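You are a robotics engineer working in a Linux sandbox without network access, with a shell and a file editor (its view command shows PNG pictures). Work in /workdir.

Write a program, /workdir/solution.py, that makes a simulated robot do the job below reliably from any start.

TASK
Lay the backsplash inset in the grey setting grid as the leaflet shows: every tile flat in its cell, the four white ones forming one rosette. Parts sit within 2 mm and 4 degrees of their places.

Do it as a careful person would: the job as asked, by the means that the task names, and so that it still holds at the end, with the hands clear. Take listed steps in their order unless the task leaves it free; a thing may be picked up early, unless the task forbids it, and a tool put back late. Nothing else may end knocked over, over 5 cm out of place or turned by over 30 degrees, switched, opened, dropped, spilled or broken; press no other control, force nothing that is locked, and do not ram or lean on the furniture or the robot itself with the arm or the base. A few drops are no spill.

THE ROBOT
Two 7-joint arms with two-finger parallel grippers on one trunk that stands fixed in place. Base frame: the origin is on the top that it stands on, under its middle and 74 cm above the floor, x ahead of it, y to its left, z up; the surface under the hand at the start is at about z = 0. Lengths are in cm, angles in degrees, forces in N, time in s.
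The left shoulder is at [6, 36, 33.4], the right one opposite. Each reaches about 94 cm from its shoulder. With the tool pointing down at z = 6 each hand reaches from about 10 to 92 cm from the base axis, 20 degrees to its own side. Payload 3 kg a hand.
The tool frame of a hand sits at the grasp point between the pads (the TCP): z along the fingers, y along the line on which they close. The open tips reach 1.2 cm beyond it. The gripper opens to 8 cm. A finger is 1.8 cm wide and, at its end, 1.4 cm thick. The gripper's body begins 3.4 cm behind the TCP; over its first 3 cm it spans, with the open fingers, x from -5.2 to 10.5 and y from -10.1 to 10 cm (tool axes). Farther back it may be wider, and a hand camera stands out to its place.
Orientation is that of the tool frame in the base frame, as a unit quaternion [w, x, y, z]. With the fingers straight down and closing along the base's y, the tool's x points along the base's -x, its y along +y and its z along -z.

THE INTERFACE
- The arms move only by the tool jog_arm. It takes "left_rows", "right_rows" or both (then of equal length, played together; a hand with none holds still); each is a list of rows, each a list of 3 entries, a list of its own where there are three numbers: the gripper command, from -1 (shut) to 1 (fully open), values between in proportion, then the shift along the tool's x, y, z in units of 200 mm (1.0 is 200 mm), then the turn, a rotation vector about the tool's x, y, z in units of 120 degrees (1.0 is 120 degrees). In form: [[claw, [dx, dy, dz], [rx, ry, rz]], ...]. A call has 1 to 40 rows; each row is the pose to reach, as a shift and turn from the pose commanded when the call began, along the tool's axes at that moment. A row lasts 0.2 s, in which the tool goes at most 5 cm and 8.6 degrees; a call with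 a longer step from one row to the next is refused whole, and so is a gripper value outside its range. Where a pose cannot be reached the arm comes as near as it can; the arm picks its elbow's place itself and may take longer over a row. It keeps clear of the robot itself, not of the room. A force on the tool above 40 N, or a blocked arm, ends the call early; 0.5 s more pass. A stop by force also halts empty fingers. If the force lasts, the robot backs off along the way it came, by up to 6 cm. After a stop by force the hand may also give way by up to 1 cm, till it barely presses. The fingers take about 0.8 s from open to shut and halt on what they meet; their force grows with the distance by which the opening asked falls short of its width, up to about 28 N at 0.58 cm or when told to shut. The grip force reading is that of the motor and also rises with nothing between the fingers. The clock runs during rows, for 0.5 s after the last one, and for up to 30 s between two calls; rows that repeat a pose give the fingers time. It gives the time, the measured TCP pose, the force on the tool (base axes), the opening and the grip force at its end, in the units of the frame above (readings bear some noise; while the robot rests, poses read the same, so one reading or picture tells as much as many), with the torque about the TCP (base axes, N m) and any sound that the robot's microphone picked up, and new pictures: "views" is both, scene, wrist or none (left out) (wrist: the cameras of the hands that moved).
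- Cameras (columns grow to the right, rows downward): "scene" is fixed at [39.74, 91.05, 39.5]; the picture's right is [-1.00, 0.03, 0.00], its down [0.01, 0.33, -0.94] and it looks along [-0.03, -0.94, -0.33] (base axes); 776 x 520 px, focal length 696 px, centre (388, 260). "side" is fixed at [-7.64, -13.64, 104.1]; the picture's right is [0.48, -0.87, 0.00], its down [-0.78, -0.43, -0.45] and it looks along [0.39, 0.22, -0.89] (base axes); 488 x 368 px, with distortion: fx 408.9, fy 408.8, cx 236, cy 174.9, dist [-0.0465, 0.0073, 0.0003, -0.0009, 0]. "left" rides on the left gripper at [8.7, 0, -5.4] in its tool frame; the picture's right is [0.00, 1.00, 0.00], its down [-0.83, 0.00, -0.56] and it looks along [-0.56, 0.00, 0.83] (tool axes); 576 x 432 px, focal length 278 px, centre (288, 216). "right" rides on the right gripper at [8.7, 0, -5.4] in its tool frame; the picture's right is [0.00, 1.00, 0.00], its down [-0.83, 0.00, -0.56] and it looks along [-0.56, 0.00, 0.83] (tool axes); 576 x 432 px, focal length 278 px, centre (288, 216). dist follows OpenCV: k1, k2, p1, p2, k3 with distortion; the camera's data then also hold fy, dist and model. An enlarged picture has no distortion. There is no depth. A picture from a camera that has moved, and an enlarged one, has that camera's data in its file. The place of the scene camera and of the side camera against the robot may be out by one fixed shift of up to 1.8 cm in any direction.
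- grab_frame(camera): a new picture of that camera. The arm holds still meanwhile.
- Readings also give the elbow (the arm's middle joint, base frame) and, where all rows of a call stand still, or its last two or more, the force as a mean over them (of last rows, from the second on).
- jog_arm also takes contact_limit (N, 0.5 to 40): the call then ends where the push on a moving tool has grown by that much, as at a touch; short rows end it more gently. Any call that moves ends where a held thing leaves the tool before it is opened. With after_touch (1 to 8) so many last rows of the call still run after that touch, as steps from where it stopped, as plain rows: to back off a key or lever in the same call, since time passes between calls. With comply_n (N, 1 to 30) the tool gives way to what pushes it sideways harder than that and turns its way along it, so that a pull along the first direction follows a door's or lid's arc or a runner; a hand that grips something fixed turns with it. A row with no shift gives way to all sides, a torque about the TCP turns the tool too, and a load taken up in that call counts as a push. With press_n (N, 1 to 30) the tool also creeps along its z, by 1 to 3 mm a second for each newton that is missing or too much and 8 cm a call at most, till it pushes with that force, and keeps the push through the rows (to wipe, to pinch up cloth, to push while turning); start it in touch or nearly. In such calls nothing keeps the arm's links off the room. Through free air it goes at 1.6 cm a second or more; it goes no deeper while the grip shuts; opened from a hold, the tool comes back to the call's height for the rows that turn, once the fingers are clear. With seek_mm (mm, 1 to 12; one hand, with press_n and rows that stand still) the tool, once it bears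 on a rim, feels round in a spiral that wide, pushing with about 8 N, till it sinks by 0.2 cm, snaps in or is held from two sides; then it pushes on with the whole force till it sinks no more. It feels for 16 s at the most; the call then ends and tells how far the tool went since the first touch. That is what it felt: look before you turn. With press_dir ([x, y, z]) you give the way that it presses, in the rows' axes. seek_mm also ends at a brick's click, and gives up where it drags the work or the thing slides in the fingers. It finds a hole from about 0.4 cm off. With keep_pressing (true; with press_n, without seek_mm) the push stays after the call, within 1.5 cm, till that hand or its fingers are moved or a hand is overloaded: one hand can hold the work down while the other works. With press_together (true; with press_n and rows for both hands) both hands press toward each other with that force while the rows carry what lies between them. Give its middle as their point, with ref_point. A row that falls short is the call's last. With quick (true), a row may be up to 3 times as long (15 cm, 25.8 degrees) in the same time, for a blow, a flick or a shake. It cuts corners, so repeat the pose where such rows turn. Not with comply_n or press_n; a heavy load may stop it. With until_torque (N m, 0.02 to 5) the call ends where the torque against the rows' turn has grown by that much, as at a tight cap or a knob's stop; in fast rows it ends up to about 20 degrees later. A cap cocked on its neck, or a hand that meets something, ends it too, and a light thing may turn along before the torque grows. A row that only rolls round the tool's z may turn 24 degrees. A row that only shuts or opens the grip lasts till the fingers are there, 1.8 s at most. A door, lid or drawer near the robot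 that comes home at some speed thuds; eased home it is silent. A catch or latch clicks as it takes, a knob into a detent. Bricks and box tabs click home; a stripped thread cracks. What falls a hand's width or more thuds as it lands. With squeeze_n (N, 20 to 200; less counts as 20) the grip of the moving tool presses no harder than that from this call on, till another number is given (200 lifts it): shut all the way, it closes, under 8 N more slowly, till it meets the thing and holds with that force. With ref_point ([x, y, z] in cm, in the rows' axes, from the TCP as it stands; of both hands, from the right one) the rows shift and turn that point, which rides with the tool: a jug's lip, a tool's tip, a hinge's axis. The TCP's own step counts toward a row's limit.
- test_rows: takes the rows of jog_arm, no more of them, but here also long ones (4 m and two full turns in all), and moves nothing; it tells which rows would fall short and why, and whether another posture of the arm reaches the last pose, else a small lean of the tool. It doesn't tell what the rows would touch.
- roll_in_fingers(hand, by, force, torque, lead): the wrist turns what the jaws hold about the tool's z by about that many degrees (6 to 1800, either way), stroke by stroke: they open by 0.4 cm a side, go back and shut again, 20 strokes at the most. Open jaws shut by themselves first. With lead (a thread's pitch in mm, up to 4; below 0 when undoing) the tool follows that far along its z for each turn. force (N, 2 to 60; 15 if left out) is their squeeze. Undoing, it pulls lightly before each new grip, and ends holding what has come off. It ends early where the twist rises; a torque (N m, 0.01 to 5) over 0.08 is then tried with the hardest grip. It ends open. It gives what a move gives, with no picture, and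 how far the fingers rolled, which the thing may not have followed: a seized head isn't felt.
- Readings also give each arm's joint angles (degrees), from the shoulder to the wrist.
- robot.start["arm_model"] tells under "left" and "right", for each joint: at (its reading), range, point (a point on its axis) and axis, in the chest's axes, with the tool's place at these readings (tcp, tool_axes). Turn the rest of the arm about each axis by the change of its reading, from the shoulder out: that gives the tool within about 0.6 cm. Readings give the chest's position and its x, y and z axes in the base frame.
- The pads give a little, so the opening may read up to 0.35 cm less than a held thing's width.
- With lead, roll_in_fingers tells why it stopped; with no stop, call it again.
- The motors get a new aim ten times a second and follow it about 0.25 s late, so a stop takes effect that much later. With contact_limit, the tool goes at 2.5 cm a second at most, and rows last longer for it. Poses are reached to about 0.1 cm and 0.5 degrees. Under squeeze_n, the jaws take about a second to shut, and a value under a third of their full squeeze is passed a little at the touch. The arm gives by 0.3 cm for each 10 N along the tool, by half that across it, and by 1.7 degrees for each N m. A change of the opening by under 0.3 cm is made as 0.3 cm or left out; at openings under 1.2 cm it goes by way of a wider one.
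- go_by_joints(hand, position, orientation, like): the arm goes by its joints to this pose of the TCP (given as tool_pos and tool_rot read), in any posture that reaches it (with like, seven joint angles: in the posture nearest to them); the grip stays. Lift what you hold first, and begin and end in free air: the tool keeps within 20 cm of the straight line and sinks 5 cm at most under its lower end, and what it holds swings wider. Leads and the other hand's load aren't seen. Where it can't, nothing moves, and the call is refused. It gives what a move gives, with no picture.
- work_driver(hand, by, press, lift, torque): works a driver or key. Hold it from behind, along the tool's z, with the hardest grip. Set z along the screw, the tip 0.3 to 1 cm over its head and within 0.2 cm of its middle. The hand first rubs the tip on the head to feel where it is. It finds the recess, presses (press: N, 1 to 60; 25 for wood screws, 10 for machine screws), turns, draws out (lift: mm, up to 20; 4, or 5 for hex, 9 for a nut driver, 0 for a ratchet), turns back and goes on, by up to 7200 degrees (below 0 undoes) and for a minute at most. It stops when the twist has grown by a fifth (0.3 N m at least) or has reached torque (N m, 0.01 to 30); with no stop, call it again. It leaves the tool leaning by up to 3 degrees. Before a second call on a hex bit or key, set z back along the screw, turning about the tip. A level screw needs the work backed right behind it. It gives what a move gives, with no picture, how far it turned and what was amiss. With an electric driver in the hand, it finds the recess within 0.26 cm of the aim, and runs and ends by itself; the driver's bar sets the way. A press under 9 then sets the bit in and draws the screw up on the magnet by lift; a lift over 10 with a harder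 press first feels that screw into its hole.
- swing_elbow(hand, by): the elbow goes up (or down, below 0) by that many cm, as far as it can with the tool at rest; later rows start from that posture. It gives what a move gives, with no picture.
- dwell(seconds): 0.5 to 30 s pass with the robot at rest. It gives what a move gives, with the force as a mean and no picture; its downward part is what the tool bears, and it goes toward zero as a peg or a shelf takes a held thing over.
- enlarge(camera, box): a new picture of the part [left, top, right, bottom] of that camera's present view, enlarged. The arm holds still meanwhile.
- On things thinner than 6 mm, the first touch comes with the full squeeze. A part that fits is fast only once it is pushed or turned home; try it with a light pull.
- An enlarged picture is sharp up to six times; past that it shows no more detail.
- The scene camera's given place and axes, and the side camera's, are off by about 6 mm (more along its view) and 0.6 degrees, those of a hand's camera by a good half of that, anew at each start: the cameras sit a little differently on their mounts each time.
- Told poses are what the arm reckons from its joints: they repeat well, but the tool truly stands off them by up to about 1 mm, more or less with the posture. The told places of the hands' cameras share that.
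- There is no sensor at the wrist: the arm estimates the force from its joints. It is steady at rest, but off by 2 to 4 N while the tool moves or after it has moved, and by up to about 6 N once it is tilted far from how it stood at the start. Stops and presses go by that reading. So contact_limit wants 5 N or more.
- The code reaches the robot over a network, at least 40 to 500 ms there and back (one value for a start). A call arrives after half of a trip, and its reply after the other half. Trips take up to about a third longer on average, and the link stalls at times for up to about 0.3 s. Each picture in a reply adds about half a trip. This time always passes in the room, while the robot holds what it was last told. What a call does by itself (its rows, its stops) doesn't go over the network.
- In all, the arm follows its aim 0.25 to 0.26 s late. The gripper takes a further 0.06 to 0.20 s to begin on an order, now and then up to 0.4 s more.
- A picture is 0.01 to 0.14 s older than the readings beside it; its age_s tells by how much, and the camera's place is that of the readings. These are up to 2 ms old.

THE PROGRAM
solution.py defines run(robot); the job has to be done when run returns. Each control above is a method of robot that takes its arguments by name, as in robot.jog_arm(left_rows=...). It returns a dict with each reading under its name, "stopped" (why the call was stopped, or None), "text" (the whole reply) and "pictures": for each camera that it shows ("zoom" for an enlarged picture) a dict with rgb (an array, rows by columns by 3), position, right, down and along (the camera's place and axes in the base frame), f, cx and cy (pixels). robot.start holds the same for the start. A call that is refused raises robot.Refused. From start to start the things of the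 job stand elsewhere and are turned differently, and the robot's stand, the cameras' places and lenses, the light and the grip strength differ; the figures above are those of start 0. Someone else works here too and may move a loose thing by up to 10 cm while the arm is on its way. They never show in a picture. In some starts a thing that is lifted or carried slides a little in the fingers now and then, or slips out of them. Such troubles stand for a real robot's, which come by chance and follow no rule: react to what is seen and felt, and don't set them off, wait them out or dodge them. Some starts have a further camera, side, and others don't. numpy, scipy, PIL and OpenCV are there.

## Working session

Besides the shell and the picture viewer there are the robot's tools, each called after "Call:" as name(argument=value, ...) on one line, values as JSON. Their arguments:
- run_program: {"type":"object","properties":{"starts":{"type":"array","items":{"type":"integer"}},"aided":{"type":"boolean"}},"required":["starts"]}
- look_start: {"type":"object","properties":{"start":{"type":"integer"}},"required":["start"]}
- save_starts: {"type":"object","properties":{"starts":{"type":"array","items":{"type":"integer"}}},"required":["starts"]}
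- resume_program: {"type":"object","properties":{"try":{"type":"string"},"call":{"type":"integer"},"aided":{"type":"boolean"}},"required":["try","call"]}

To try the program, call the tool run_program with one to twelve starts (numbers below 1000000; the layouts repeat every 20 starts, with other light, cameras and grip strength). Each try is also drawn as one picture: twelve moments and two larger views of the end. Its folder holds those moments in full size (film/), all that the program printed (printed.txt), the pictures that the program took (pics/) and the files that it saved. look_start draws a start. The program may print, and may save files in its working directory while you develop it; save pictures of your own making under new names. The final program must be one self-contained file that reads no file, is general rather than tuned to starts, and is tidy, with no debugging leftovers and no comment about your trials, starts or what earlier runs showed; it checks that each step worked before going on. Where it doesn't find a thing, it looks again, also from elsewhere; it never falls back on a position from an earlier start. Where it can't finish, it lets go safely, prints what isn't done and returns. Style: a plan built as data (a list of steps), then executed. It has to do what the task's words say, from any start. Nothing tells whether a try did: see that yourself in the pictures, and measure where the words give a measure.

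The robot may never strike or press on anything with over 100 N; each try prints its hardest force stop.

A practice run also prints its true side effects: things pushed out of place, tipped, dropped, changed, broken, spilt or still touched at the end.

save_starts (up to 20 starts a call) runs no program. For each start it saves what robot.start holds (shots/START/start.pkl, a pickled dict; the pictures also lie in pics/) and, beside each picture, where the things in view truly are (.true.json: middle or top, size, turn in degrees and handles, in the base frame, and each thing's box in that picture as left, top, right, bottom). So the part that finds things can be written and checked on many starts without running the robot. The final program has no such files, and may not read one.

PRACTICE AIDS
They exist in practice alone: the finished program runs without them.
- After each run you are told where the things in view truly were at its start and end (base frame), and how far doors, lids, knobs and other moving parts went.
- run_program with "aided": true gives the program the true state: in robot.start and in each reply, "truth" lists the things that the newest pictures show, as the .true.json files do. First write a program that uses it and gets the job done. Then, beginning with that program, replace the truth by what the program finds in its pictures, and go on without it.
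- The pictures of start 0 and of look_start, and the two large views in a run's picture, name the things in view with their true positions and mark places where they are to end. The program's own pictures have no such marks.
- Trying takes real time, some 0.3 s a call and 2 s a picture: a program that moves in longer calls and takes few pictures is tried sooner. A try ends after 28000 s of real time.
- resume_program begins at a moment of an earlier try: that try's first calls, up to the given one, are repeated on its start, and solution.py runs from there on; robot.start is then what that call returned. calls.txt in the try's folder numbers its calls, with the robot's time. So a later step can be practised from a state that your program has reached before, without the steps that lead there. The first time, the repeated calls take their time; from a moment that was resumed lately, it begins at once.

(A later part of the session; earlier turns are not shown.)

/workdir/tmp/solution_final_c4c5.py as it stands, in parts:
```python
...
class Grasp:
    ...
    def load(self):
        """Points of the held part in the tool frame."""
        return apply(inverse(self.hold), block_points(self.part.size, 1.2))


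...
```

View /workdir/runs/048_start220/film.png

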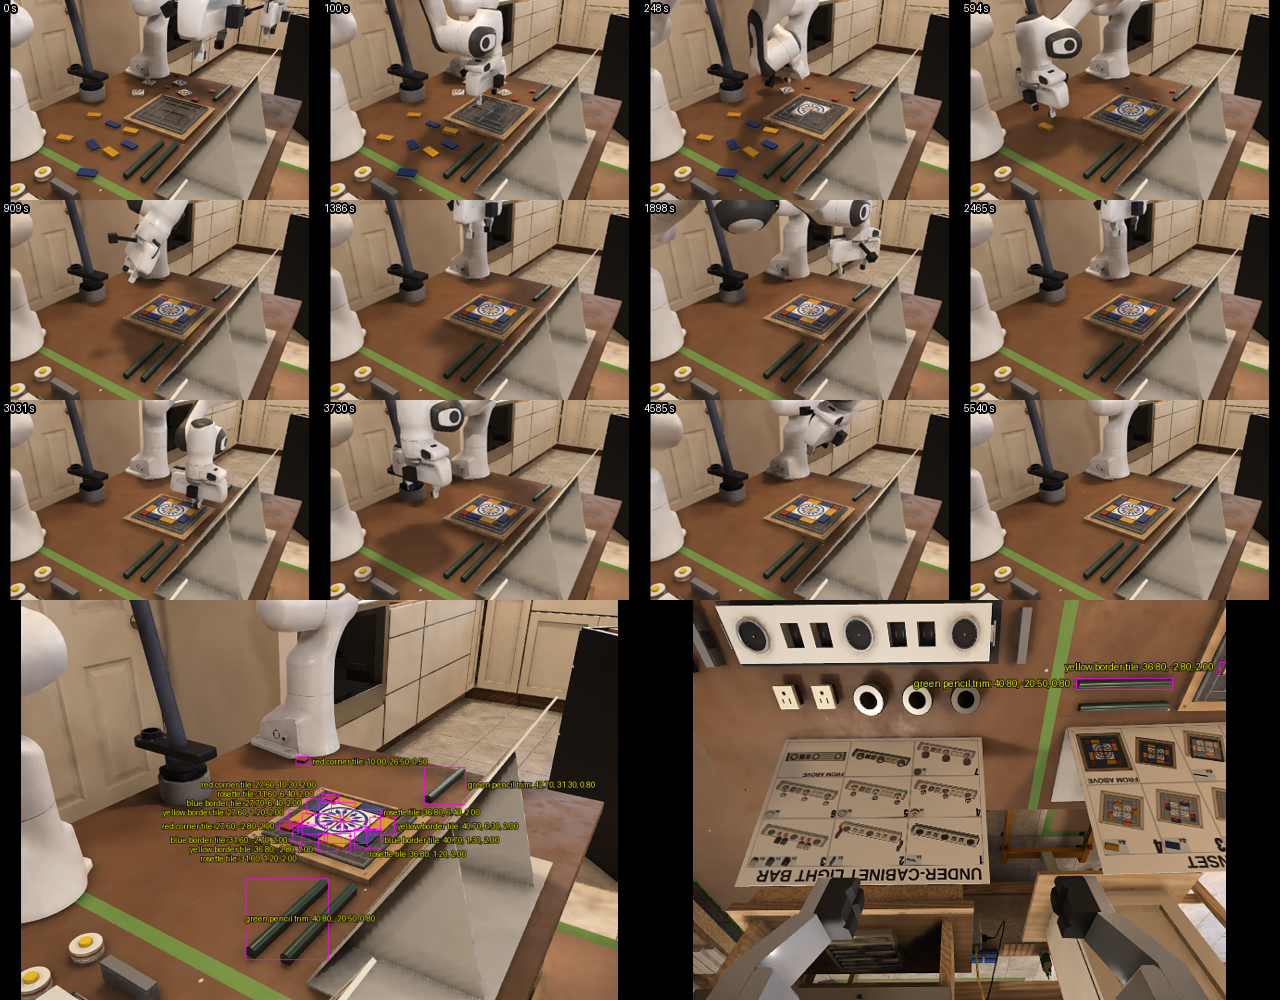

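```bash
cd /workdir && cat src/f_table.py src/g_plan.py
```

```text
# ---------------------------------------------------------------- what stands on the table

# Heights near which a part may come to lie: on the table, on its way up the frame, on laid tiles.
LEVELS = (0, 1.2, 2.4)


@lru_cache(maxsize=None)
def finger_points(opening):
    return np.concatenate([box_points(low, high, 0.5) for low, high in finger_boxes(opening)])


BODY_POINTS = np.concatenate([box_points(low, high, 1.7) for low, high in (
    ((-2.2, -10.1, -6), (2.2, 10.1, -3.4)), ((-3.1, -10, -10.4), (3.1, 10, -6)),
    ((-5.3, -1.7, -8.5), (-2.7, 1.7, -5)), ((7.5, -2.2, -7), (9.4, 2.2, -3.4)),
    ((9.4, -2.2, -8), (10.6, 2.2, -4.9)), ((-4.5, -4.5, -22), (4.5, 4.5, -18)))])


def box_gap(points, frame, low, high):
    local = (points - frame[:3, 3]) @ frame[:3, :3]
    return np.linalg.norm(np.maximum(np.maximum(low - local, local - high), 0), axis=1).min(initial=99)


def part_gap(points, part):
    high = np.multiply(part.size, (0.5, 0.5, 1))
    return box_gap(points, part.frame, high * (-1, -1, 0), high)


def covers(frame, size, points):
    """Which points lie over or under a rectangle of this size."""
    local = (points[:, :2] - frame[:2, 3]) @ turn("z", yaw_of(frame))[:2, :2]
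    return np.all(2 * np.abs(local) < size, 1)


def arm_span(hand, tool):
    """The distance from the shoulder to the wrist."""
    flange = tool[:3, 3] - 21 * tool[:3, 2] - np.r_[BASE[hand], SHOULDER_Z]
    outward = flange - tool[:3, 2] * (flange @ tool[:3, 2])
    return np.linalg.norm(flange - 8.8 * outward / np.linalg.norm(outward))


def within_reach(hand, tool, slack=0.0):
    return 23.5 - slack < arm_span(hand, tool) < 70 + slack and abs(wrist_twist(hand, tool)) < 152 + 3 * slack


def strain(hand, tool):
    """A cost for poses near the end of the arm's reach or of the wrist's range."""
    return 0.4 * max(abs(arm_span(hand, tool) - 48) - 18, 0) + (abs(wrist_twist(hand, tool)) / 125) ** 4


class Table:
    """The grid, the leaflet and the parts as last seen, and how much room they leave."""

    def __init__(self):
        self.grid = self.leaflet = None
        self.parts = []

    def loose(self, kind=None):
        return [part for part in self.parts if not part.laid and kind in (None, part.kind)]

    def missing(self, kind):
        return 4 - sum(part.kind == kind for part in self.parts)

    @property
    def strays(self):
        """The parts that have gone astray, the uppermost first."""
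        return sorted((part for part in self.parts if part.astray), key=lambda part: -part.frame[2, 3])

    @property
    def complete(self):
        return not any(map(self.missing, SIZE))

    def filled(self, cell):
        return any(part.laid and apart(part.frame, cell) < 1 for part in self.parts)

    def update(self, views, centre, half, strays=False):
        """Find the loose parts in this patch of the table anew, and if asked also those that have gone astray."""
        def in_sight(points):
            return np.all(np.abs(points[:, :2] - centre) < half) and np.any(
                [view.shows(view.project(points)) for view in views], 0).all()

        def still_there(part):
            frame, share = fit_part(part, views, FLAT)
            if share > 0.5 and apart(frame, part.frame) < 0.4:
                part.frame = frame
                return True
            return False

        def accept(least):
            for merit, part in sorted(sightings, key=lambda sighting: -sighting[0]):
                if merit > least and self.missing(part.kind) and self.has_room(part) and (
                        not part.astray or in_sight(part.points(1.5))):
                    self.parts.append(part)

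        self.parts = [part for part in self.parts if part.laid or not in_sight(part.points(1.5))
                      or not part.astray and still_there(part)]
        sightings = [sighting for kind in SIZE if self.missing(kind)
                     for sighting in self.face_up(kind, views, centre, half, LEVELS if strays else LEVELS[:1])]
        if strays:
            accept(1.4)
            sightings += [sighting for kind in SIZE if self.missing(kind) and kind != "trim"
                          for sighting in self.toppled(kind, views, centre, half)]
        accept(1.0 if strays else 0.7)

    def face_up(self, kind, views, centre, half, levels):
        """What the pictures show that may be a part of this kind lying face up: merit and part."""
        known, sure = [part for part in self.parts if part.kind == kind], []
        for level in levels:
            for score, rough in spot_parts(Part(kind, pose((0, 0, level))), views, centre, half, known):
                if any(apart(rough.frame, frame) < 1.2 for frame in sure):
                    continue
                if level == 0:
                    frame, share = fit_part(rough, views, FLAT)
                    if share > 0.3:
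                        yield score + share + 0.15, Part(kind, frame)
                    if share > 0.8:
                        sure.append(frame)
                        continue
                for guess in (rough.frame, self.resting(rough)) if len(levels) > 1 and score > 0.53 else ():
                    frame, share = fit_part(rough.at(guess), views, ASKEW, (0.8, 0.5, 0.25, 0.12))
                    part = Part(kind, frame)
                    if share > 0.45 and part.astray:
                        afloat = self.low_gap(part.points(0.5)) > 0.5
                        yield score + share - 0.4 * afloat, part

    def toppled(self, kind, views, centre, half):
        """What the pictures show that may be a tile of this kind on its edge or face down: merit and part."""
        for rolled, level in itertools.product((90, 180), (0, FLOOR_Z, RIB_Z)):
            model = Part(kind, pose((0, 0, level)), rolled=rolled)
            for score, rough in spot_parts(model, views, centre, half, self.parts):
                if (level > 0) == (self.heights(rough.frame[None, :3, 3])[0] > 0):
                    frame, share = fit_part(rough, views, ASKEW if level else FLAT, (0.3, 0.2, 0.12))
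                    yield score + share - 0.25, rough.at(frame)

    def has_room(self, new):
        """Whether a part can really be where it seems to be."""
        length, width, height = new.size
        core = apply(new.frame, block_points((length - 0.6, width - 0.6, 0), 0.5) + (0, 0, 0.7 * height))
        twins = [part for part in self.parts if part.kind == new.kind
                 and covers(part.frame, np.add(part.size[:2], 0.6), core).mean() > 0.85
                 and abs(wrap(yaw_of(part.frame) - yaw_of(new.frame), PERIOD[new.kind])) < 12]
        return not twins and self.gap(core) > 0 and self.borders(core) > -4

    def heights(self, points):
        """How high the things under these points reach."""
        tops = [FRAME_Z * covers(self.grid, 2 * FRAME_HALF, points), RIB_Z * covers(self.grid, 2 * RIBS[2], points)]
        tops += [(part.frame[2, 3] + part.size[2]) * covers(part.frame, part.size[:2], points) for part in self.parts]
        return np.max(tops, 0)

    def resting(self, part):
        """The pose in which a part would come to rest if it were let down where it is."""
        foot = block_points((*part.size[:2], 0), 0.4)
        ground = self.heights(apply(part.frame, foot))
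        along, across, z = linprog((0, 0, 1), -(foot + (0, 0, 1)), -ground, bounds=[(-0.5, 0.5)] * 2 + [(0, None)]).x
        return raised(part.frame, z) @ nudge((0, 0, 0, *np.degrees(np.arctan([across, -along])), 0))

    def borders(self, points):
        """How far these points lie inside the part of the table that belongs to this job."""
        return min(TABLE_EDGE - 1 - points[:, 1].max(), points[:, 1].min() - NEXT_JOB[0][1], points[:, 0].min() - 4)

    def scenery_gap(self, points):
        """Room to the leaflet and to the next job's things, less a margin."""
        x, y, z = points.T
        ahead, aside, _ = apply(inverse(self.leaflet), points).T
        slope = np.radians(LEAFLET_SLOPE)
        leaflet = np.max([z * np.cos(slope) - ahead * np.sin(slope), np.abs(aside) - LEAFLET_WIDTH / 2, z - 28], 0)
        next_job = [np.max([y - right, near - x, z - top], 0).min() for near, right, top in NEXT_JOB]
        return min(leaflet.min() - 0.4, *next_job)

    def low_gap(self, points, ignore=()):
        """Room to the grid and to the parts."""
        points = points[points[:, 2] < 6]
        if not len(points):
            return 3.0
        gaps = [box_gap(points, self.grid, np.array([-half, -half, 0]), np.array([half, half, top]))
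                for half, top in ((FRAME_HALF, FRAME_Z), (RIBS[2] + 0.2, RIB_Z))]
        middle = points[:, :2].mean(0)
        spread = np.linalg.norm(points[:, :2] - middle, axis=1).max() + 3
        gaps += [part_gap(points, part) for part in self.parts if part not in ignore
                 and np.linalg.norm(part.frame[:2, 3] - middle) < spread + part.size[0]]
        return min(*gaps, 3.0)

    def gap(self, points, ignore=()):
        """Room round a part at these points."""
        feet = [(np.linalg.norm((points[:, :2] - base) / BASE_FOOT, axis=1).min() - 1) * BASE_FOOT[0]
                for base in BASE.values()]
        post = np.linalg.norm(points[:, :2], axis=1).min() - POST_RADIUS
        return min(*feet, post, self.scenery_gap(points), self.low_gap(points, ignore))

    def hand_gap(self, tool, opening, ignore=()):
        """Room round the hand, which has to keep further off the robot's own feet."""
        body, fingers = apply(tool, BODY_POINTS), apply(tool, finger_points(round(opening, 1)))
        points = np.concatenate([body, fingers])
        feet = [np.linalg.norm(points[:, :2] - base, axis=1).min() - BASE_KEEP_OFF for base in BASE.values()]
        room = min(*feet, np.linalg.norm(points[:, :2], axis=1).min() - POST_KEEP_OFF, self.scenery_gap(points))
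        if room < 0 or points[:, 2].min() < 0.1:
            return min(room, points[:, 2].min() - 0.1)
        return min(room + 0.2, self.low_gap(fingers, ignore), self.low_gap(body, ignore) - 0.3)

# ---------------------------------------------------------------- ways to move a part

@dataclass(eq=False)
class Grasp:
    """A hand on a part; hold is the tool's pose in the part's frame."""
    hand: str
    part: Part
    hold: np.ndarray
    width: float
    opening: float
    cost: float
    seen_well: bool = False

    @property
    def tool(self):
        return self.part.frame @ self.hold

    def fits(self, opening):
        """Whether the fingers read as they should when they hold the part."""
        return abs(opening + 0.12 - self.width) < 0.15

    def above(self, height):
        return self.part.frame @ pose((0, 0, height)) @ self.hold

    @property
    def load(self):
        """Points of the held part in the tool frame."""
        return apply(inverse(self.hold), block_points(self.part.size, 1.2))


@dataclass
class Push:
    hand: str
    rake: Grasp
    start: np.ndarray
    finish: np.ndarray
    result: np.ndarray


def holds(part, purpose):
    """Ways to hold a part to lay it, to rake with it, to turn it over or to shift it: hold, width and cost."""
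    length, width, top = part.size
    for yaw in {"trim": (0, 180)}.get(part.kind, (90, 270) if purpose == "turn" else (0, 90, 180, 270)):
        along, across = (length, width) if yaw % 180 == 0 else (width, length)
        if purpose == "lay":
            ways = [(0, 0, 0.6 if part.kind == "trim" else 0.5)]
        elif purpose == "rake":
            ways = [(-4.8, 0, 0.3), (-4.8, -15, 0.2), (4.8, 0, 0.3), (4.8, 15, 0.2), (4.8, 30, 0.2)]
        elif purpose == "turn" and part.rolled == 180:
            ways = [(-0.3, 48, 0.18)]
        elif purpose == "turn":
            ways = [(0, tilt, top - depth) for tilt in (0, -12) for depth in (1.6, 1.1)]
        else:
            offsets = np.linspace(-1, 1, 2 * int(np.ceil(along / 3)) + 1) * (along / 2 - 0.5)
            ways = [(offset, tilt, 0.22 if tilt else 0.4) for offset in offsets for tilt in (0, -18, 18, -26, 48)]
            ways += [(0, 0, height) for height in {0.62, 0.72, max(top - 0.9, 0.62)} if part.astray]
        for offset, tilt, height in ways:
            tips = direction(yaw) * offset + (0, 0, height + 0.92 * abs(np.sin(np.radians(tilt))))
            hold = pose(tips, tool_axes(yaw, tilt)) @ pose((0, 0, -TIP))
            yield hold, across, 5 * abs(offset) / along + abs(tilt) / 10 + 10 * max(height / top - 0.5, 0)


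def grasps(table, part, purpose, ignore=()):
    """The grasps that there is room for."""
    for hold, width, cost in holds(part, purpose):
        tool = part.frame @ hold
        hands = [hand for hand in SIDE if within_reach(hand, tool)]
        for spare in (1.3, 0.6) if hands else ():
            gap = table.hand_gap(tool, width + spare, (part, *ignore))
            if gap > 0.14:
                tight = 3 * max(0.7 - gap, 0) + 3 * (spare < 1)
                yield from (Grasp(hand, part, hold, width, width + spare, cost + tight + strain(hand, tool))
                            for hand in hands)
                break


def releases(table, grasp, cell):
    """Where the held part can be let go over its cell, as low as the fingers allow: cost and pose."""
    def fits(drop):
        return table.hand_gap(shifted(frame @ grasp.hold, (0, 0, drop)), grasp.width + LET_GO, [grasp.part]) > 0.1

    kind, found = grasp.part.kind, []
    for spin, lean in itertools.product(range(0, 360, PERIOD[kind]), range(-12, 13, 3) if kind == "trim" else [0]):
        frame = cell @ pose(rotation=turn("z", spin) @ turn("x", lean))
        low, high = 0.05, 1.3
        if within_reach(grasp.hand, frame @ grasp.hold) and fits(high):
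            while high - low > 0.03:
                low, high = (low, (low + high) / 2) if fits((low + high) / 2) else ((low + high) / 2, high)
            cost = 8 * high + 0.7 * abs(lean) + strain(grasp.hand, frame @ grasp.hold)
            found.append((cost, shifted(frame, (0, 0, high))))
    return sorted(found, key=lambda release: release[0])


def can_lay(table, part, cell, ignore=()):
    return any(releases(table, grasp, cell) for grasp in grasps(table, part, "lay", ignore))


def turnovers(table, part, ignore=()):
    """Ways to give a toppled tile a quarter turn: a grasp, and how the tile leans on the table when it is let go."""
    most = 84 if part.kind == "rosette" else 78
    for grasp in grasps(table, part, "turn", ignore):
        for roll in (48,) if part.rolled == 90 else (most, -most):
            lean = pose(rotation=turn("x", roll))
            corners = apply(lean, block_points(part.size))
            lean = shifted(lean, (0, -corners[:, 1].mean(), -corners[:, 2].min()))
            if apply(lean @ grasp.hold, BODY_POINTS)[:, 2].min() > 0.2:
                yield grasp, lean


def tippings(table, hand, trim, frame, side):
    """Ways for slanted fingertips to come down on this edge of a trim that lies on its side, and draw it over."""
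    for tilt in (24, -24):
        way = [frame @ pose((0, side * across, z), tool_axes(90 * side * np.sign(tilt), tilt)) @ pose((0, 0, -TIP))
               for across, z in ((1, 2.6), (1, 1.3), (1.1, 1.0), (1.6, 0.88), (2.6, 0.65), (3.2, 2.6))]
        if all(within_reach(hand, tool) and table.hand_gap(tool, 0, [trim]) > 0.1 for tool in way):
            yield way


def free_spots(table, grasp, lean=np.eye(4), room=1.2):
    """Poses on the bare table in which the held part can be set down, the nearest to where it lay first."""
    part, near = grasp.part, grasp.part.frame
    spots = [flat_pose(x, y, 0, yaw) for x in range(15, 47, 2) for y in range(-30, 35, 3) for yaw in range(0, 360, 45)]
    spots = sorted((spot for spot in spots if min(np.linalg.norm(spot[:2, 3] - base) for base in BASE.values()) > 20),
                   key=lambda spot: apart(spot, near) + 0.03 * abs(wrap(yaw_of(spot) - yaw_of(near))))
    for spot in [flat_pose(*near[:2, 3], 0, yaw_of(near))] + spots:
        points, tool = apply(spot @ lean, block_points(part.size, 1.2)), spot @ lean @ grasp.hold
        if within_reach(grasp.hand, tool) and table.borders(points) > 0.5 and table.gap(points, [part]) > room \
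                and table.hand_gap(tool, grasp.width + LET_GO, [part]) > 0.3:
            yield spot @ lean


def blades(rake):
    """Tool poses with which the shut fingers, or a held trim, push along x from the origin; with a cost."""
    if rake is None:
        for yaw, tilt in itertools.product(range(0, 360, 90), (0, -15, 15)):
            tool = pose(rotation=tool_axes(yaw, tilt))
            points = apply(tool, finger_points(0))
            low = points[points[:, 2] < points[:, 2].min() + 0.9]
            shift = (-low[:, 0].max(), -low[:, 1].mean(), 0.3 - low[:, 2].min())
            yield shifted(tool, shift), 2 * (yaw % 180 > 0) + abs(tilt) / 15
        return
    length, width, _ = SIZE["trim"]
    end_on = pose(rotation=turn("z", 180 * (rake.hold[0, 3] > 0))) @ rake.hold
    for side, pitch, roll, overlap in itertools.product((1, -1), (4, 8), (0, -12, 12), (3.2, 2.2, 1.4, 0.9)):
        frame = pose(rotation=turn("z", 90 * side) @ turn("y", pitch) @ turn("x", roll))
        tip = apply(frame, (length / 2, 0, 0))
        shift = (-width / 2, side * overlap, 0.25 + width / 2 * abs(np.sin(np.radians(roll)))) - tip
        yield shifted(frame, shift) @ end_on, 0.1 * pitch + 0.15 * abs(roll) - 1.5 * overlap + rake.cost


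def slides(table, part, purpose):
    """Straight slides to where a part can be taken for this purpose: cost, the blade's facing, and the end."""
    points = part.points(1.2)
    others = [other for other in table.loose() if other is not part]
    room = min(table.gap(points, [part] + others), table.borders(points), 0.6) - 0.1
    for angle, skew in itertools.product(range(0, 360, 10), (0, -20, 20)):
        twist = wrap(angle + skew - yaw_of(part.frame), 90)
        crowding, good = 0, 0
        for length in np.arange(1.0, 21.0) if part.kind != "trim" or abs(twist) < 6 else ():
            moved = points + length * direction(angle)
            if min(table.gap(moved, [part] + others), table.borders(moved)) < room:
                break
            crowding += any(part_gap(moved, other) < 0.2 for other in others if apart(other.frame, part.frame) < 27)
            end = flat_pose(*(part.frame[:3, 3] + length * direction(angle)), yaw_of(part.frame) + twist)
            good = good + 1 if any(grasps(table, part.at(end), purpose, [part])) else 0
            if good == 3:
                yield 0.3 * length + 3 * crowding + abs(twist) / 25 + abs(skew) / 8, angle + skew, end
                break


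def pushes(table, part, rakes):
    """Strokes that slide a part to where it can be taken, the best first; a rake of None is the shut fingers."""
    def room(tool):
        if not rake:
            return table.hand_gap(tool, 0, [part])
        ignore = [part, rake.part]
        return min(table.hand_gap(tool, rake.width, ignore), table.gap(apply(tool, rake.load), ignore))

    ways = list(slides(table, part, "lay")) or list(slides(table, part, "shift"))
    options = [(cost + extra, rake, blade, facing, end)
               for rake in rakes for blade, extra in blades(rake) for cost, facing, end in ways]
    options.sort(key=lambda option: option[0])
    corners = part.points() - part.frame[:3, 3]
    for margin, (_, rake, blade, facing, end) in itertools.product((0.55, 0.15), options):
        start = flat_pose(*part.frame[:3, 3], facing) @ pose(((corners @ direction(facing)).min() - 0.6, 0, 0)) @ blade
        behind = (block_points(part.size) @ end[:3, :3].T @ direction(facing)).min()
        finish = flat_pose(*end[:3, 3], facing) @ pose((behind, 0, 0)) @ blade
        for hand in [rake.hand] if rake else SIDE:
            if within_reach(hand, start) and within_reach(hand, finish) and all(
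                    room(tool) > margin for tool in [start] + between(hand, start, finish, 1.5)):
                yield Push(hand, rake, start, finish, end)


def routes(table, hand, start, goal, opening, grasp):
    """Ways through free air from start to goal, each a list of poses, the lowest and shortest first."""
    def hover(tool, height):
        lowest = apply(tool, np.concatenate([BODY_POINTS, finger_points(0), load]))[:, 2].min()
        return shifted(tool, (0, 0, max(height - lowest, 0)))

    def clear(tool):
        return within_reach(hand, tool, 2.5) and table.hand_gap(tool, opening, ignore) > 0 and (
            not grasp or table.gap(apply(tool, load), ignore) > 0.1)

    load, ignore = (grasp.load, [grasp.part]) if grasp else (np.zeros((0, 3)), [])
    for height in (CARRY_Z, 10, 20):
        first, last = hover(start, height), hover(goal, height)
        hubs = [hover(pose((*HUB, min(first[2, 3], last[2, 3])), tool[:3, :3]), height) for tool in (first, last)]
        easy = hover(pose(hubs[0][:3, 3], tool_axes()), height)
        for via in ([], hubs[:1], hubs[1:], hubs, [easy]):
            way = [first, *via, last]
            if all(clear(tool) for a, b in zip(way, way[1:]) for tool in between(hand, a, b, 2.5)):
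                yield way + [goal]


def eye_pose(eye, yaw, tilt):
    """The tool's pose that puts the camera at this point."""
    return pose(eye, tool_axes(yaw, tilt)) @ pose(-CAMERA_AT)


def viewpoints(hand, now, point, distance, slant):
    """Poses that show a point from this distance, at about this slant from above; the handiest first."""
    options = []
    for actual, yaw in itertools.product((0, 18, 35, 50), range(0, 360, 30)):
        eye = point + distance * (turn("z", yaw) @ turn("y", -actual))[:, 2]
        tool = eye_pose(eye, yaw, max(19 - actual, 0))
        if within_reach(hand, tool):
            twist = abs(wrist_twist(hand, tool) - wrist_twist(hand, now))
            options.append((abs(actual - slant) / 5 + twist / 60 + strain(hand, tool), tool))
    return [tool for _, tool in sorted(options, key=lambda option: option[0])]
```

```bash
cd /workdir && cat src/a_base.py | sed -n 1,263p; awk '{printf "%s:%s%s ", $1, substr($4,1,1), int($2)}' runs/048_start220/calls.txt | tr ' ' '\n' | sed -n '380,470p' | tr '\n' ' '; ls runs/048_start220/pics | grep png | sort -n | sed -n '60,100p' | tr '\n' ' '
```

```text
"""Lay the backsplash inset: rosette, blue and yellow border, red corners, green trims.

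Lengths are in cm, angles in degrees.  Poses are 4 x 4 matrices in the base frame; a part's
frame lies in the middle of its underside with x along its length.
"""
import itertools
from contextlib import suppress
from dataclasses import dataclass, replace
from functools import lru_cache

import cv2
import numpy as np
from scipy import ndimage
from scipy.optimize import linprog
from scipy.spatial.transform import Rotation

# The kit.
SIZE = {"rosette": (4.8, 4.8, 1.0), "blue": (4.8, 2.4, 1.0), "yellow": (4.8, 2.4, 1.0),
        "red": (2.4, 2.4, 1.0), "trim": (17.2, 1.4, 1.6)}
PERIOD = {"rosette": 360, "blue": 180, "yellow": 180, "red": 90, "trim": 180}
CELL = {"rosette": (2.575, 2.575, 0), "blue": (6.525, -2.575, 90), "yellow": (6.525, 2.575, 90),
        "red": (6.525, 6.525, 0), "trim": (8.775, 0.875, 90)}
FOOT, EDGE_RADIUS = 0.35, 0.12
RIBS = (5.15, 7.9, 9.65)
LEAFLET_WIDTH, LEAFLET_SLOPE = 42.1, 60.0
FRAME_HALF, FRAME_Z, FLOOR_Z, RIB_Z = 11.7, 1.2, 1.5, 1.95

# The robot.
SIDE = {"left": 1, "right": -1}
BASE = {"left": np.array([6.0, 36.0]), "right": np.array([6.0, -36.0])}
SHOULDER_Z, BASE_FOOT, POST_RADIUS = 33.4, np.array([8.9, 9.7]), 5.0
BASE_KEEP_OFF, POST_KEEP_OFF = 10.7, 8.0
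# Joint angles at work (the elbow out to the side) and when parked (the shoulder turned out of the way).
WORKING, PARKED = (-55, 42, 110, 141, -44, 66, 86), (14, -39, -28, 128, -17, 87, -8)
TABLE_EDGE = 41.9
NEXT_JOB = ((0, -37.6, 3.8), (0, -43.5, 7.5), (48, -43.5, 30))
SEATED = 0.13
TIP, LET_GO, CARRY_Z, HUB = 1.22, 0.7, 3.8, np.array([27.0, 0.0])
CAMERA_AT = np.array([8.7, 0.0, -5.35])
CAMERA_AXES = np.array([[0.0, -0.827, -0.5622], [1.0, 0.0, 0.0], [0.0, -0.5622, 0.827]])


class Trouble(Exception):
    """Something did not work as planned."""


# ---------------------------------------------------------------- geometry

def pose(position=(0, 0, 0), rotation=None):
    result = np.eye(4)
    result[:3, 3] = position
    if rotation is not None:
        result[:3, :3] = rotation
    return result


def turn(axis, angle):
    return Rotation.from_euler(axis, angle, degrees=True).as_matrix()


def flat_pose(x, y, z, yaw):
    return pose((x, y, z), turn("z", yaw))


def nudge(vector):
    """The pose of a shift and a rotation vector."""
    return pose(vector[:3], Rotation.from_rotvec(vector[3:6], degrees=True).as_matrix())


def shifted(frame, shift):
    return pose(frame[:3, 3] + shift, frame[:3, :3])


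def raised(frame, z):
    return shifted(frame, (0, 0, z - frame[2, 3]))


def inverse(frame):
    return np.linalg.inv(frame)


def apply(frame, points):
    return np.asarray(points, float) @ frame[:3, :3].T + frame[:3, 3]


def wrap(angle, period=360):
    return (angle + period / 2) % period - period / 2


def heading(vector):
    return np.degrees(np.arctan2(vector[1], vector[0]))


def direction(angle):
    return np.array([np.cos(np.radians(angle)), np.sin(np.radians(angle)), 0.0])


def yaw_of(frame):
    return heading(frame[:2, 0])


def apart(a, b):
    """Level distance between two poses."""
    return np.linalg.norm(a[:2, 3] - b[:2, 3])


def angle_between(a, b):
    return np.degrees(Rotation.from_matrix(a[:3, :3].T @ b[:3, :3]).magnitude())


def tool_axes(yaw=0.0, tilt=0.0):
    """Fingers down; at yaw 0 the camera is on the robot's side, and tilt raises it."""
    return turn("z", yaw) @ turn("y", tilt) @ np.diag([-1.0, 1.0, -1.0])


def tool_yaw(frame):
    return wrap(heading(frame[:2, 1]) - 90)


def box_points(low, high, step=None):
    """The corners of a box, or a lattice through it."""
    counts = [2 if step is None else int(np.ceil((b - a) / step)) + 1 for a, b in zip(low, high)]
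    axes = [np.linspace(a, b, n) for a, b, n in zip(low, high, counts)]
    return np.stack(np.meshgrid(*axes, indexing="ij"), -1).reshape(-1, 3)


def block_points(size, step=None):
    """Points of a block that stands on the origin."""
    length, width, height = size
    return box_points((-length / 2, -width / 2, 0), (length / 2, width / 2, height), step)


def finger_boxes(opening):
    """Pads and shanks of both fingers in the tool frame."""
    half = opening / 2
    boxes = []
    for side in (1, -1):
        boxes.append(((-0.92, side * half, -0.65), (0.92, side * (half + 1.45), TIP)))
        boxes.append(((-1.1, side * (half + 0.7), -3.4), (1.1, side * (half + 2.7), -0.6)))
    return [(np.minimum(a, b), np.maximum(a, b)) for a, b in boxes]


# ---------------------------------------------------------------- pictures

class View:
    """A picture of a hand's camera, with the camera's pose corrected by its mount."""

    def __init__(self, picture, tcp, opening, mount):
        self.rgb = picture["rgb"].astype(np.float32)
        self.f = picture["f"]
        self.centre = np.array([picture["cx"], picture["cy"]])
        axes = Rotation.from_matrix(np.stack([picture["right"], picture["down"], picture["along"]], 1))
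        self.tool = pose(tcp, (axes * Rotation.from_matrix(CAMERA_AXES).inv()).as_matrix())
        self.told = pose(apply(self.tool, CAMERA_AT), axes.as_matrix())
        self.opening = opening
        self.remount(mount)

    def remount(self, mount):
        self.frame = self.told @ nudge(mount)
        self.eye = self.frame[:3, 3]
        self.clear = np.zeros(self.rgb.shape[:2], np.uint8)
        self.clear[3:-3, 3:-3] = 1
        for low, high in finger_boxes(self.opening) + [((-2.3, -10, -6), (2.3, 10, -3.4))]:
            self.cover(apply(self.tool, box_points(np.subtract(low, 0.08), np.add(high, 0.08))))

    def cover(self, points):
        """Mark what lies behind the hull of these points as hidden."""
        depth = (points - self.eye) @ self.frame[:3, 2]
        if depth.min() > 0.2:
            hull = cv2.convexHull(np.round(self.project(points)).astype(np.int32))
            cv2.fillConvexPoly(self.clear, hull, 0)

    def project(self, points, frame=None):
        frame = self.frame if frame is None else frame
        local = (np.asarray(points) - frame[:3, 3]) @ frame[:3, :3]
        return self.centre + self.f * local[..., :2] / np.maximum(local[..., 2:], 0.05)

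    def sample(self, pixels, image=None):
        image = self.rgb if image is None else image
        grid = np.clip(pixels - 0.5, -9, 9999).astype(np.float32)
        grid = grid.reshape(len(grid), -1, 2)
        values = cv2.remap(image, grid[..., 0], grid[..., 1], cv2.INTER_LINEAR)
        return values.reshape(pixels.shape[:-1] + image.shape[2:])

    def shows(self, pixels):
        return self.sample(pixels, self.clear.astype(np.float32)) > 0.99

    def scale(self, point):
        """Pixels a cm at this point."""
        return self.f / np.linalg.norm(point - self.eye)


class Chart:
    """A level patch of the table as a raster: rows run along x and columns along y."""

    def __init__(self, centre, half, step):
        self.step = step
        self.origin = np.asarray(centre[:2], float) - half
        count = np.round(2 * np.broadcast_to(half, 2) / step).astype(int) + 1
        cells = np.stack(np.meshgrid(*map(np.arange, count), indexing="ij"), -1)
        self.xy = self.origin + cells * step

    def render(self, view, z):
        pixels = view.project(np.dstack([self.xy, np.full(self.xy.shape[:2], z)]))
        return view.sample(pixels), view.shows(pixels)

    def hidden(self, view, z, bodies):
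        """Where these bodies, each given by its corners, show in the render of the level z."""
        mask = np.zeros(self.xy.shape[:2], np.uint8)
        for rays in (corners - view.eye for corners in bodies):
            cells = ((view.eye + rays * (z - view.eye[2]) / rays[:, 2:])[:, :2] - self.origin) / self.step
            cv2.fillConvexPoly(mask, cv2.convexHull(np.round(cells[:, ::-1]).astype(np.int32)), 1)
        return mask

    def stamp(self, length, width, yaw, reach, middle=(0, 0)):
        """A turned rectangle with soft edges, in a raster that spans reach each way."""
        span = np.arange(-round(reach / self.step), round(reach / self.step) + 1) * self.step
        local = np.stack(np.meshgrid(span, span, indexing="ij"), -1) @ turn("z", yaw)[:2, :2]
        inside = np.min(np.array([length, width]) / 2 - np.abs(local - middle), -1)
        return np.clip(inside / self.step + 0.5, 0, 1).astype(np.float32)


def peak(response, at):
    """Place (between the samples) and height of the peak at this sample of each row."""
    at = np.clip(at, 1, response.shape[1] - 2)
    rows = np.arange(len(at))
    before, top, after = response[rows, at - 1], response[rows, at], response[rows, at + 1]
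    offset = 0.5 * (before - after) / np.minimum(before - 2 * top + after, -1e-9)
    return at + np.clip(offset, -0.5, 0.5), np.where(top >= np.maximum(before, after), top, 0)


def robust_fit(misses, x, expected, spread, scale, rounds=5):
    """Least squares in which misses beyond scale count little and x keeps near what is expected."""
    x, hold = np.array(x, float), 1 / np.square(spread)
    for _ in range(rounds):
        miss = misses(x)
        slope = np.stack([misses(x + step) - miss for step in np.eye(len(x)) * 1e-3], 1) / 1e-3
        weighted = slope.T / (1 + (miss / scale) ** 2) / (4 * scale) ** 2
        x -= np.linalg.solve(weighted @ slope + np.diag(hold), weighted @ miss + hold * (x - expected))
    return x


def along_lines(lines, step, least=1):
    """Points along line segments, with their directions."""
    points, ways = [], []
    for start, end in lines:
        way = np.subtract(end, start)
        count = max(int(np.linalg.norm(way) / step), least)
        points.append(start + np.outer((np.arange(count) + 0.5) / count, way))
        ways.append(np.tile(way / np.linalg.norm(way), (count, 1)))
    return np.concatenate(points), np.concatenate(ways)


def cross_profiles(view, points, ways, offsets):
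    """The picture's colours across model lines, at these offsets in pixels."""
    pixels = view.project(points)
    tangent = view.project(points + 0.02 * ways) - pixels
    tangent /= np.linalg.norm(tangent, axis=1, keepdims=True) + 1e-9
    normal = np.stack([-tangent[:, 1], tangent[:, 0]], 1)
    across = pixels[:, None] + normal[:, None] * offsets[None, :, None]
    colours = view.sample(across[:, :, None] + tangent[:, None, None] * np.arange(-2, 3)[:, None])
    return pixels, normal, colours.mean(2)

380:j687 381:j688 382:j690 383:t690 384:j693 385:j694 386:j695 387:j697 388:j699 389:j701 390:j702 391:t703 392:j705 393:j706 394:j709 395:t709 396:t710 397:j713 398:j714 399:j716 400:j719 401:j721 402:j722 403:j723 404:t724 405:j728 406:j729 407:j730 408:j732 409:j734 410:j735 411:j737 412:t737 413:j739 414:j741 415:j743 416:t746 417:t746 418:j750 419:j751 420:j753 421:j755 422:j757 423:j759 424:j760 425:t761 426:j762 427:t763 428:j767 429:j768 430:t769 431:j771 432:j772 433:t776 434:t776 435:j781 436:j782 437:j783 438:j786 439:j788 440:j789 441:t790 442:j796 443:j798 444:j807 445:j809 446:t809 447:t810 448:j814 449:j816 450:j818 451:j820 452:j821 453:j823 454:t824 455:j830 456:j831 457:t832 458:j836 459:j838 460:t842 461:j845 462:j846 463:t850 464:j856 465:j857 466:t861 467:j864 468:j866 469:j867 470:j870 385_left.png 399_left.png 403_left.png 407_left.png 427_right.png 431_right.png 435_right.png 449_right.png 453_right.png 457_right.png 471_right.png 481_right.png 484_right.png 489_right.png 510_right.png 513_right.png 516_right.png 519_right.png 524_right.png 526_right.png 528_right.png 530_right.png 540_left.png 542_left.png 544_left.png 547_left.png 550_left.png 553_left.png 556_left.png 559_left.png 562_left.png 565_left.png 569_left.png 572_left.png 575_left.png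 584_right.png 587_right.png 591_right.png 594_right.png 597_right.png 606_left.png 
```

```bash
cd /workdir && cat src/c_parts.py; cat mkstate.py; cat exp8.py | head -40
```

```text
# ---------------------------------------------------------------- the parts

# How far a first guess at a pose may be off, in shifts and turns.
FLAT = (0.5, 0.5, 0.01, 0.01, 0.01, 8)
ASKEW = (0.7, 0.7, 0.4, 7, 7, 8)


@dataclass(eq=False)
class Part:
    """A part that has toppled is rolled by 90 (its glaze faces the frame's y) or 180; its frame stays upright."""
    kind: str
    frame: np.ndarray
    laid: bool = False
    rolled: int = 0

    @property
    def size(self):
        length, width, height = SIZE[self.kind]
        return (length, height, width) if self.rolled == 90 else (length, width, height)

    @property
    def astray(self):
        """Whether a loose part lies in any other way than face up on the bare table."""
        return not self.laid and (self.frame[2, 3] > 0.3 or self.rolled > 0)

    def at(self, frame):
        return replace(self, frame=frame)

    def points(self, step=None):
        return apply(self.frame, block_points(self.size, step))


def arc(radius, start=0, end=90, count=13):
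    return np.array([radius * direction(angle)[:2] for angle in np.linspace(start, end, count)])


def rosette_print():
    """Outlines of the blue ring and petals on a white tile; the rosette's heart is at -x, -y."""
    petal = np.array([(1.06, 0), (2.29, 0.48), (3.42, 0), (2.29, -0.48)])
    blue = [np.vstack([arc(4.19), arc(3.62)[::-1]])] + [petal @ turn("z", a)[:2, :2].T for a in (15, 45, 75)]
    return [shape - 2.24 for shape in blue]


def sections(kind):
    """The glazed body seen along x and along y: corners (across, z), each with its edge's half length."""
    length, width, height = SIZE[kind]
    if kind == "trim":
        profile = np.vstack([arc(0.7, 0, 180) + (0, 0.9), [(-0.7, 0.05), (0.7, 0.05)]])
        ends = [(side * length / 2, z, half) for side in (1, -1) for z, half in ((0.05, 0.5), (height, 0.1))]
        return np.c_[profile, np.full(len(profile), length / 2 - 0.3)], np.array(ends)
    corner = arc(EDGE_RADIUS, count=5)
    return [np.array([(side * (across / 2 - EDGE_RADIUS + a), z, along / 2 - 0.25) for side in (1, -1)
                      for a, z in [(a, height - EDGE_RADIUS + b) for a, b in corner] + [(EDGE_RADIUS, FOOT)]])
            for across, along in ((width, length), (length, width))]


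def block_outline(size, eye):
    """The edges that bound a plain block: those at which just one of the two faces is turned to the eye."""
    half, middle = np.array(size) / 2, np.array([0, 0, size[2] / 2])
    edges = [np.insert(signs, along, 0) for along in range(3) for signs in itertools.product((1, -1), repeat=2)]
    return [[middle + signs * half + way * (signs == 0) * (half - 0.15) for way in (-1, 1)]
            for signs in edges if np.sum(signs * (eye - middle) > half) == 1]


def glaze_outline(kind, eye):
    """The lines that bound the part's glaze, as seen from this point of its own frame.

    At a glancing angle a trim's end mirrors what lies round it, and so counts as hidden.
    """
    if kind == "trim" and abs(eye[0]) < SIZE[kind][0] / 2 + 0.25 * eye[2]:
        eye = eye * (0, 1, 1)
    lines = []
    for along, section in enumerate(sections(kind)):
        rays = section[:, :2] - (eye[1 - along], eye[2])
        angles = wrap(np.degrees(np.arctan2(rays[:, 1], rays[:, 0])) - heading(rays.mean(0)))
        for across, z, half in section[[angles.argmin(), angles.argmax()]]:
            if kind != "rosette" or z > 0.6:
                lines.append([np.insert([across, z], along, end) for end in (-half, half)])
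    if kind == "rosette":
        for shape in rosette_print():
            corners = np.c_[shape, np.ones(len(shape))]
            lines += [(0.85 * a + 0.15 * b, 0.15 * a + 0.85 * b) for a, b in zip(corners, np.roll(corners, -1, 0))]
    return lines


@dataclass
class Marks:
    points: np.ndarray
    lengthwise: np.ndarray
    pixels: np.ndarray
    normals: np.ndarray
    found: np.ndarray


def edge_marks(view, part, reach, lowest=0.0):
    """Points of the part's outline that are in view, with the edge that the picture has near each."""
    kind, frame, eye = part.kind, part.frame, apply(inverse(part.frame), view.eye)
    lines = block_outline(part.size, eye) if part.rolled else glaze_outline(kind, eye)
    points, ways = along_lines(lines, 0.2, 8 if kind == "trim" else 1)
    lengthwise = np.abs(ways[:, 0]) > 0.7
    placed, ways = apply(frame, points), ways @ frame[:3, :3].T
    inward = np.cross(apply(frame, (0, 0, 0.7)) - placed, ways)
    ways *= np.sign((inward * (placed - view.eye)).sum(1, keepdims=True))
    scale = view.f / np.linalg.norm(placed - view.eye, axis=1, keepdims=True)
    limit = np.maximum(reach * scale, 1.6)
    offsets = np.arange(-limit.max() - 4, limit.max() + 6, 0.25)
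    pixels, normal, colours = cross_profiles(view, placed, ways, offsets)
    slope = ndimage.gaussian_filter1d(colours, 3, axis=1, order=1) * 7.5 / (colours.mean(1, keepdims=True) + 12)
    edge = np.linalg.norm(slope - 0.7 * slope.mean(2, keepdims=True), axis=2)
    merit = edge * (edge == ndimage.maximum_filter1d(edge, 5, axis=1))
    if kind != "rosette":
        span = int(np.clip(0.15 * np.median(scale), 2, 10) * 4)
        further = np.roll(ndimage.maximum_filter1d(merit, span, axis=1), -span // 2 - 1, 1)
        gleam = (points[:, 2:] > 0.6) & (further > np.maximum(0.35 * merit, 0.08))
        glaze = np.roll(ndimage.uniform_filter1d(glaze_likeness(kind, colours), 8, axis=1), -12, 1)
        merit = merit * np.where(gleam, 0.3, 1) * (1 - 0.8 * glaze)
    at, height = peak(edge, (merit * np.exp(-(offsets / limit) ** 4)).argmax(1))
    offset = np.interp(at, np.arange(len(offsets)), offsets)[:, None]
    shown = np.all([view.shows(pixels + k * normal * np.minimum(limit + 1, 3)) for k in (-1, 0, 1)], 0)
    shown &= points[:, 2] >= lowest
    return Marks(*(column[shown] for column in (points, lengthwise, pixels + normal * offset, normal, height > 0.05)))


def fit_part(part, views, spread, reaches=(0.45, 0.25, 0.12), lowest=0.0):
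    """The part's pose that fits the pictures best, and the share of its outline that they bear out.

    The spread tells how far each shift and turn may be off.  Edges under the lowest height are left out.
    """
    def misses(x):
        moved = frame @ nudge(x)
        return np.concatenate([((view.project(apply(moved, mark.points)) - mark.pixels) * mark.normals).sum(1) / scale
                               for view, mark, scale in zip(views, marks, scales)])

    frame, views = part.frame, [view for view in views if view.shows(view.project(part.points(1.5))).any()]
    if not views:
        return frame, 0.0
    scales = [view.scale(frame[:3, 3]) for view in views]
    x = np.zeros(6)
    for reach in reaches:
        marks = [edge_marks(view, part.at(frame @ nudge(x)), reach, lowest) for view in views]
        x = robust_fit(lambda x: misses(x)[np.concatenate([mark.found for mark in marks])], x, 0, spread, reach / 4)
    slack = np.concatenate([np.full(len(mark.found), max(1 / scale, 0.06)) for mark, scale in zip(marks, scales)])
    good = np.concatenate([mark.found for mark in marks]) & (np.abs(misses(x)) < slack)
    lengthwise = np.concatenate([mark.lengthwise for mark in marks])
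    shares = [good[group].mean() for group in (lengthwise, ~lengthwise) if group.sum() > 5]
    return frame @ nudge(x), min(shares, default=0.0)


def foot_up(trim, view):
    """Whether a trim's long edges, seen from close above, are so far apart that they must be those of its foot."""
    marks, camera = edge_marks(view, trim, 0.2), inverse(trim.frame) @ view.frame
    rays = np.insert(marks.pixels - view.centre, 2, view.f, 1) @ camera[:3, :3].T
    edges = [rays[marks.found & marks.lengthwise & (side * marks.points[:, 1] > 0)] for side in (1, -1)]
    if min(map(len, edges)) < 5:
        return False
    left, right = (np.median(edge[:, 1] / -edge[:, 2]) for edge in edges)
    _, width, height = trim.size
    return camera[2, 3] - width / (left - right) > height - 0.2


def glaze_likeness(kind, colour):
    """How much each colour looks like this kind's glaze, from 0 to 1; for a rosette, like its print."""
    def ramp(value, none, full):
        return np.clip((value - none) / (full - none), 0, 1)

    red, green, blue = np.moveaxis(np.log(colour + 8), -1, 0)
    coolness = blue - red
    greenness = green - red - 0.465 * coolness
    if kind == "rosette":
        return ndimage.gaussian_filter(red, 6) - red
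    if kind == "blue":
        return ramp(coolness, -0.15, 0.15) * ramp(greenness, 0.03, -0.03)
    if kind == "yellow":
        return ramp(greenness, 0.08, 0.2) * ramp(coolness, -0.3, -0.5) * ramp(green - red, 0.08, 0.02)
    if kind == "red":
        return ramp(greenness, -0.06, -0.16) * ramp(coolness, -0.1, -0.3)
    return ramp(greenness, 0.03, 0.1) * ramp(coolness, -0.5, -0.35) * ramp(green, np.log(170), np.log(120))


def print_stamp(chart, yaw):
    reach = round(3.2 / chart.step)
    fine = np.zeros((8 * (2 * reach + 1),) * 2, np.uint8)
    for shape in rosette_print():
        corners = (shape @ turn("z", yaw)[:2, :2].T / chart.step + reach + 0.5) * 8 - 0.5
        cv2.fillPoly(fine, [np.round(corners[:, ::-1]).astype(np.int32)], 255)
    return cv2.resize(fine, None, fx=1 / 8, fy=1 / 8, interpolation=cv2.INTER_AREA).astype(np.float32) / 255


def match(part, chart, likeness, paleness):
    """How well a part that lies and is turned like this one would explain the colours at each place."""
    def total(image, kernel):
        return cv2.filter2D(image, -1, kernel, borderType=cv2.BORDER_REPLICATE)

    def patch(along, across, middle=(0, 0)):
        return chart.stamp(along, across, yaw, np.hypot(length, width) / 2 + 0.9, middle)

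    def contrast(image, face, rim, share=1.0):
        return total(image, face / face.sum() - share * rim / rim.sum())

    (length, width, _), yaw = part.size, yaw_of(part.frame)
    face = patch(length, width)
    if part.rolled == 180:
        sides = [patch(length + 0.6, width, (way, 0)) - face for way in (0.3, -0.3)]
        sides += [patch(length, width + 0.6, (0, way)) - face for way in (0.3, -0.3)]
        steps = [contrast(paleness, face, side) for side in sides]
        return np.minimum(np.mean(steps, 0) + np.min(steps, 0), 0.7 + 0.2 * np.mean(steps, 0))
    if part.rolled == 90:
        glaze, foot = patch(length, width - FOOT, (0, FOOT / 2)), patch(length, FOOT, (0, (FOOT - width) / 2))
        rim = patch(length + 1.2, width + 0.9)
        return contrast(likeness, glaze, rim - glaze, 0.6) + 0.3 * np.minimum(contrast(paleness, foot, rim - foot), 0.6)
    if part.kind == "rosette":
        face, ink = chart.stamp(4.5, 4.5, yaw, 3.2), print_stamp(chart, yaw)
        pattern = ink - face * ink.sum() / face.sum()
        spread = total(likeness ** 2, face) - total(likeness, face) ** 2 / face.sum()
        return total(likeness, pattern) / np.sqrt(np.maximum(spread, 0.005 * face.sum()) * (pattern ** 2).sum())
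    return contrast(likeness, face, patch(length + 1.2, width + 1.2) - face, 0.5)


def spot_parts(model, views, centre, half, known):
    """Parts that lie as the model does and at its height, apart from the known ones; each with a score."""
    chart = Chart(centre, half, 0.18)
    z, (length, width, height) = model.frame[2, 3], model.size
    top = z + (1.1 if model.kind == "trim" else height)
    likeness, paleness, count = 0, 0, 0
    for view in views:
        colour, shown = chart.render(view, top)
        weight = shown * (1 - 0.7 * chart.hidden(view, top, [part.points() for part in known]))
        pale = np.clip(colour.min(2), 0, 255).astype(np.uint8)
        likeness += weight * glaze_likeness(model.kind, colour)
        paleness += weight * np.log((pale + 8.0) / (cv2.medianBlur(pale, 61) + 8.0))
        count += shown
    likeness, paleness = ((image / np.maximum(count, 1)).astype(np.float32) for image in (likeness, paleness))
    period = {0: PERIOD[model.kind], 90: 360, 180: 180}[model.rolled]
    turned = [model.at(flat_pose(0, 0, z, yaw)) for yaw in np.arange(0, period, 2.5 if model.kind == "trim" else 7.5)]
    scores = np.stack([match(part, chart, likeness, paleness) for part in turned])
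    best, found = scores.max(0), []
    if model.astray:
        best[ndimage.minimum_filter(count, 9) < 2] = 0
    while best.max() > (0.45 if model.kind == "rosette" else 0.3) and len(found) < 8:
        at = np.unravel_index(best.argmax(), best.shape)
        frame = shifted(turned[scores[:, at[0], at[1]].argmax()].frame, (*chart.xy[at], 0))
        found.append((best[at], model.at(frame)))
        local = np.abs((chart.xy - chart.xy[at]) @ frame[:2, :2])
        best[np.all(local < (0.8 * length, 0.75 * width), -1)] = 0
    return found
# mkstate.py run picno -> tmp/state.py ; prints the call number
import sys,glob,pickle,numpy as np
run,n=sys.argv[1],int(sys.argv[2])
fs=sorted(glob.glob(f'runs/{run}/v*.pkl')); P=[pickle.load(open(f,'rb')) for f in fs]
p=P[n-1]; arms=p.get('arms') or {q['hand']:(q['mount'],q['grid']) for q in P[:n] if q['grid'] is not None}
if len(arms)<2: arms={q['hand']:(q['mount'],q['grid']) for q in P if q['grid'] is not None}
A=lambda x:f'np.array({np.round(x,6).tolist()})'
s='''
def _restore(robot):
    robot.start = robot.dwell(seconds=0.5); job = Job(robot)
'''
for h,(m,g) in arms.items(): s+=f"    job.arms['{h}'].mount, job.arms['{h}'].grid = {A(m)}, {A(g)}\n"
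s+=f"    job.arm = job.arms['{p['hand']}']; job.table.grid = job.arm.grid; job.table.leaflet = {A(p['leaflet'])}\n"
for k,f,l,*r in p['parts']: s+=f"    job.table.parts.append(Part('{k}', {A(f)}, {l}, {(r+[0])[0]}))\n"
s+="    return job\n"
open('tmp/state.py','w').write(s)
print(fs[n-1],p['step'],p.get('t'))
if 't' in p: print([l for l in open(f'runs/{run}/calls.txt') if abs(float(l.split()[1])-p['t'])<0.35])

def run(robot):
    job = _restore(robot)
    for step in build_plan()[4:]:
        if not job.carry_out(step): print('failed', step.name); break
    r = robot.grab_frame(camera='scene')
    print([(t['name'][:3], t['centre'], t['tilt']) for t in r.get('truth', []) if t['tilt'] > 1 or t['name'][:3] == 'gre'])
```

```bash
cd /workdir && python3 - <<'EOF'
import cv2,json,numpy as np
d='runs/048_start220/pics/'
L=[]
for n in ('427_right','431_right','435_right','449_right','453_right','457_right','471_right','481_right','484_right','489_right','510_right','513_right'):
    im=cv2.imread(d+n+'.png'); j=json.load(open(d+n+'.json'))
    P=np.array([10,26.5,0.5])-j['position']; a=P@j['along']
    if a>0:
        u=int(j['cx']+j['f']*(P@j['right'])/a); v=int(j['cy']+j['f']*(P@j['down'])/a); cv2.circle(im,(u,v),26,(0,255,0),1)
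    cv2.putText(im,n+' '+str(np.round(j['position']).astype(int).tolist()),(4,20),0,0.7,(255,255,255),2)
    L.append(cv2.resize(im,None,fx=0.75,fy=0.75,interpolation=cv2.INTER_AREA))
cv2.imwrite('tmp/m.png',np.vstack([np.hstack(L[i:i+3]) for i in range(0,12,3)]))
EOF
```

```text
(no output)
```

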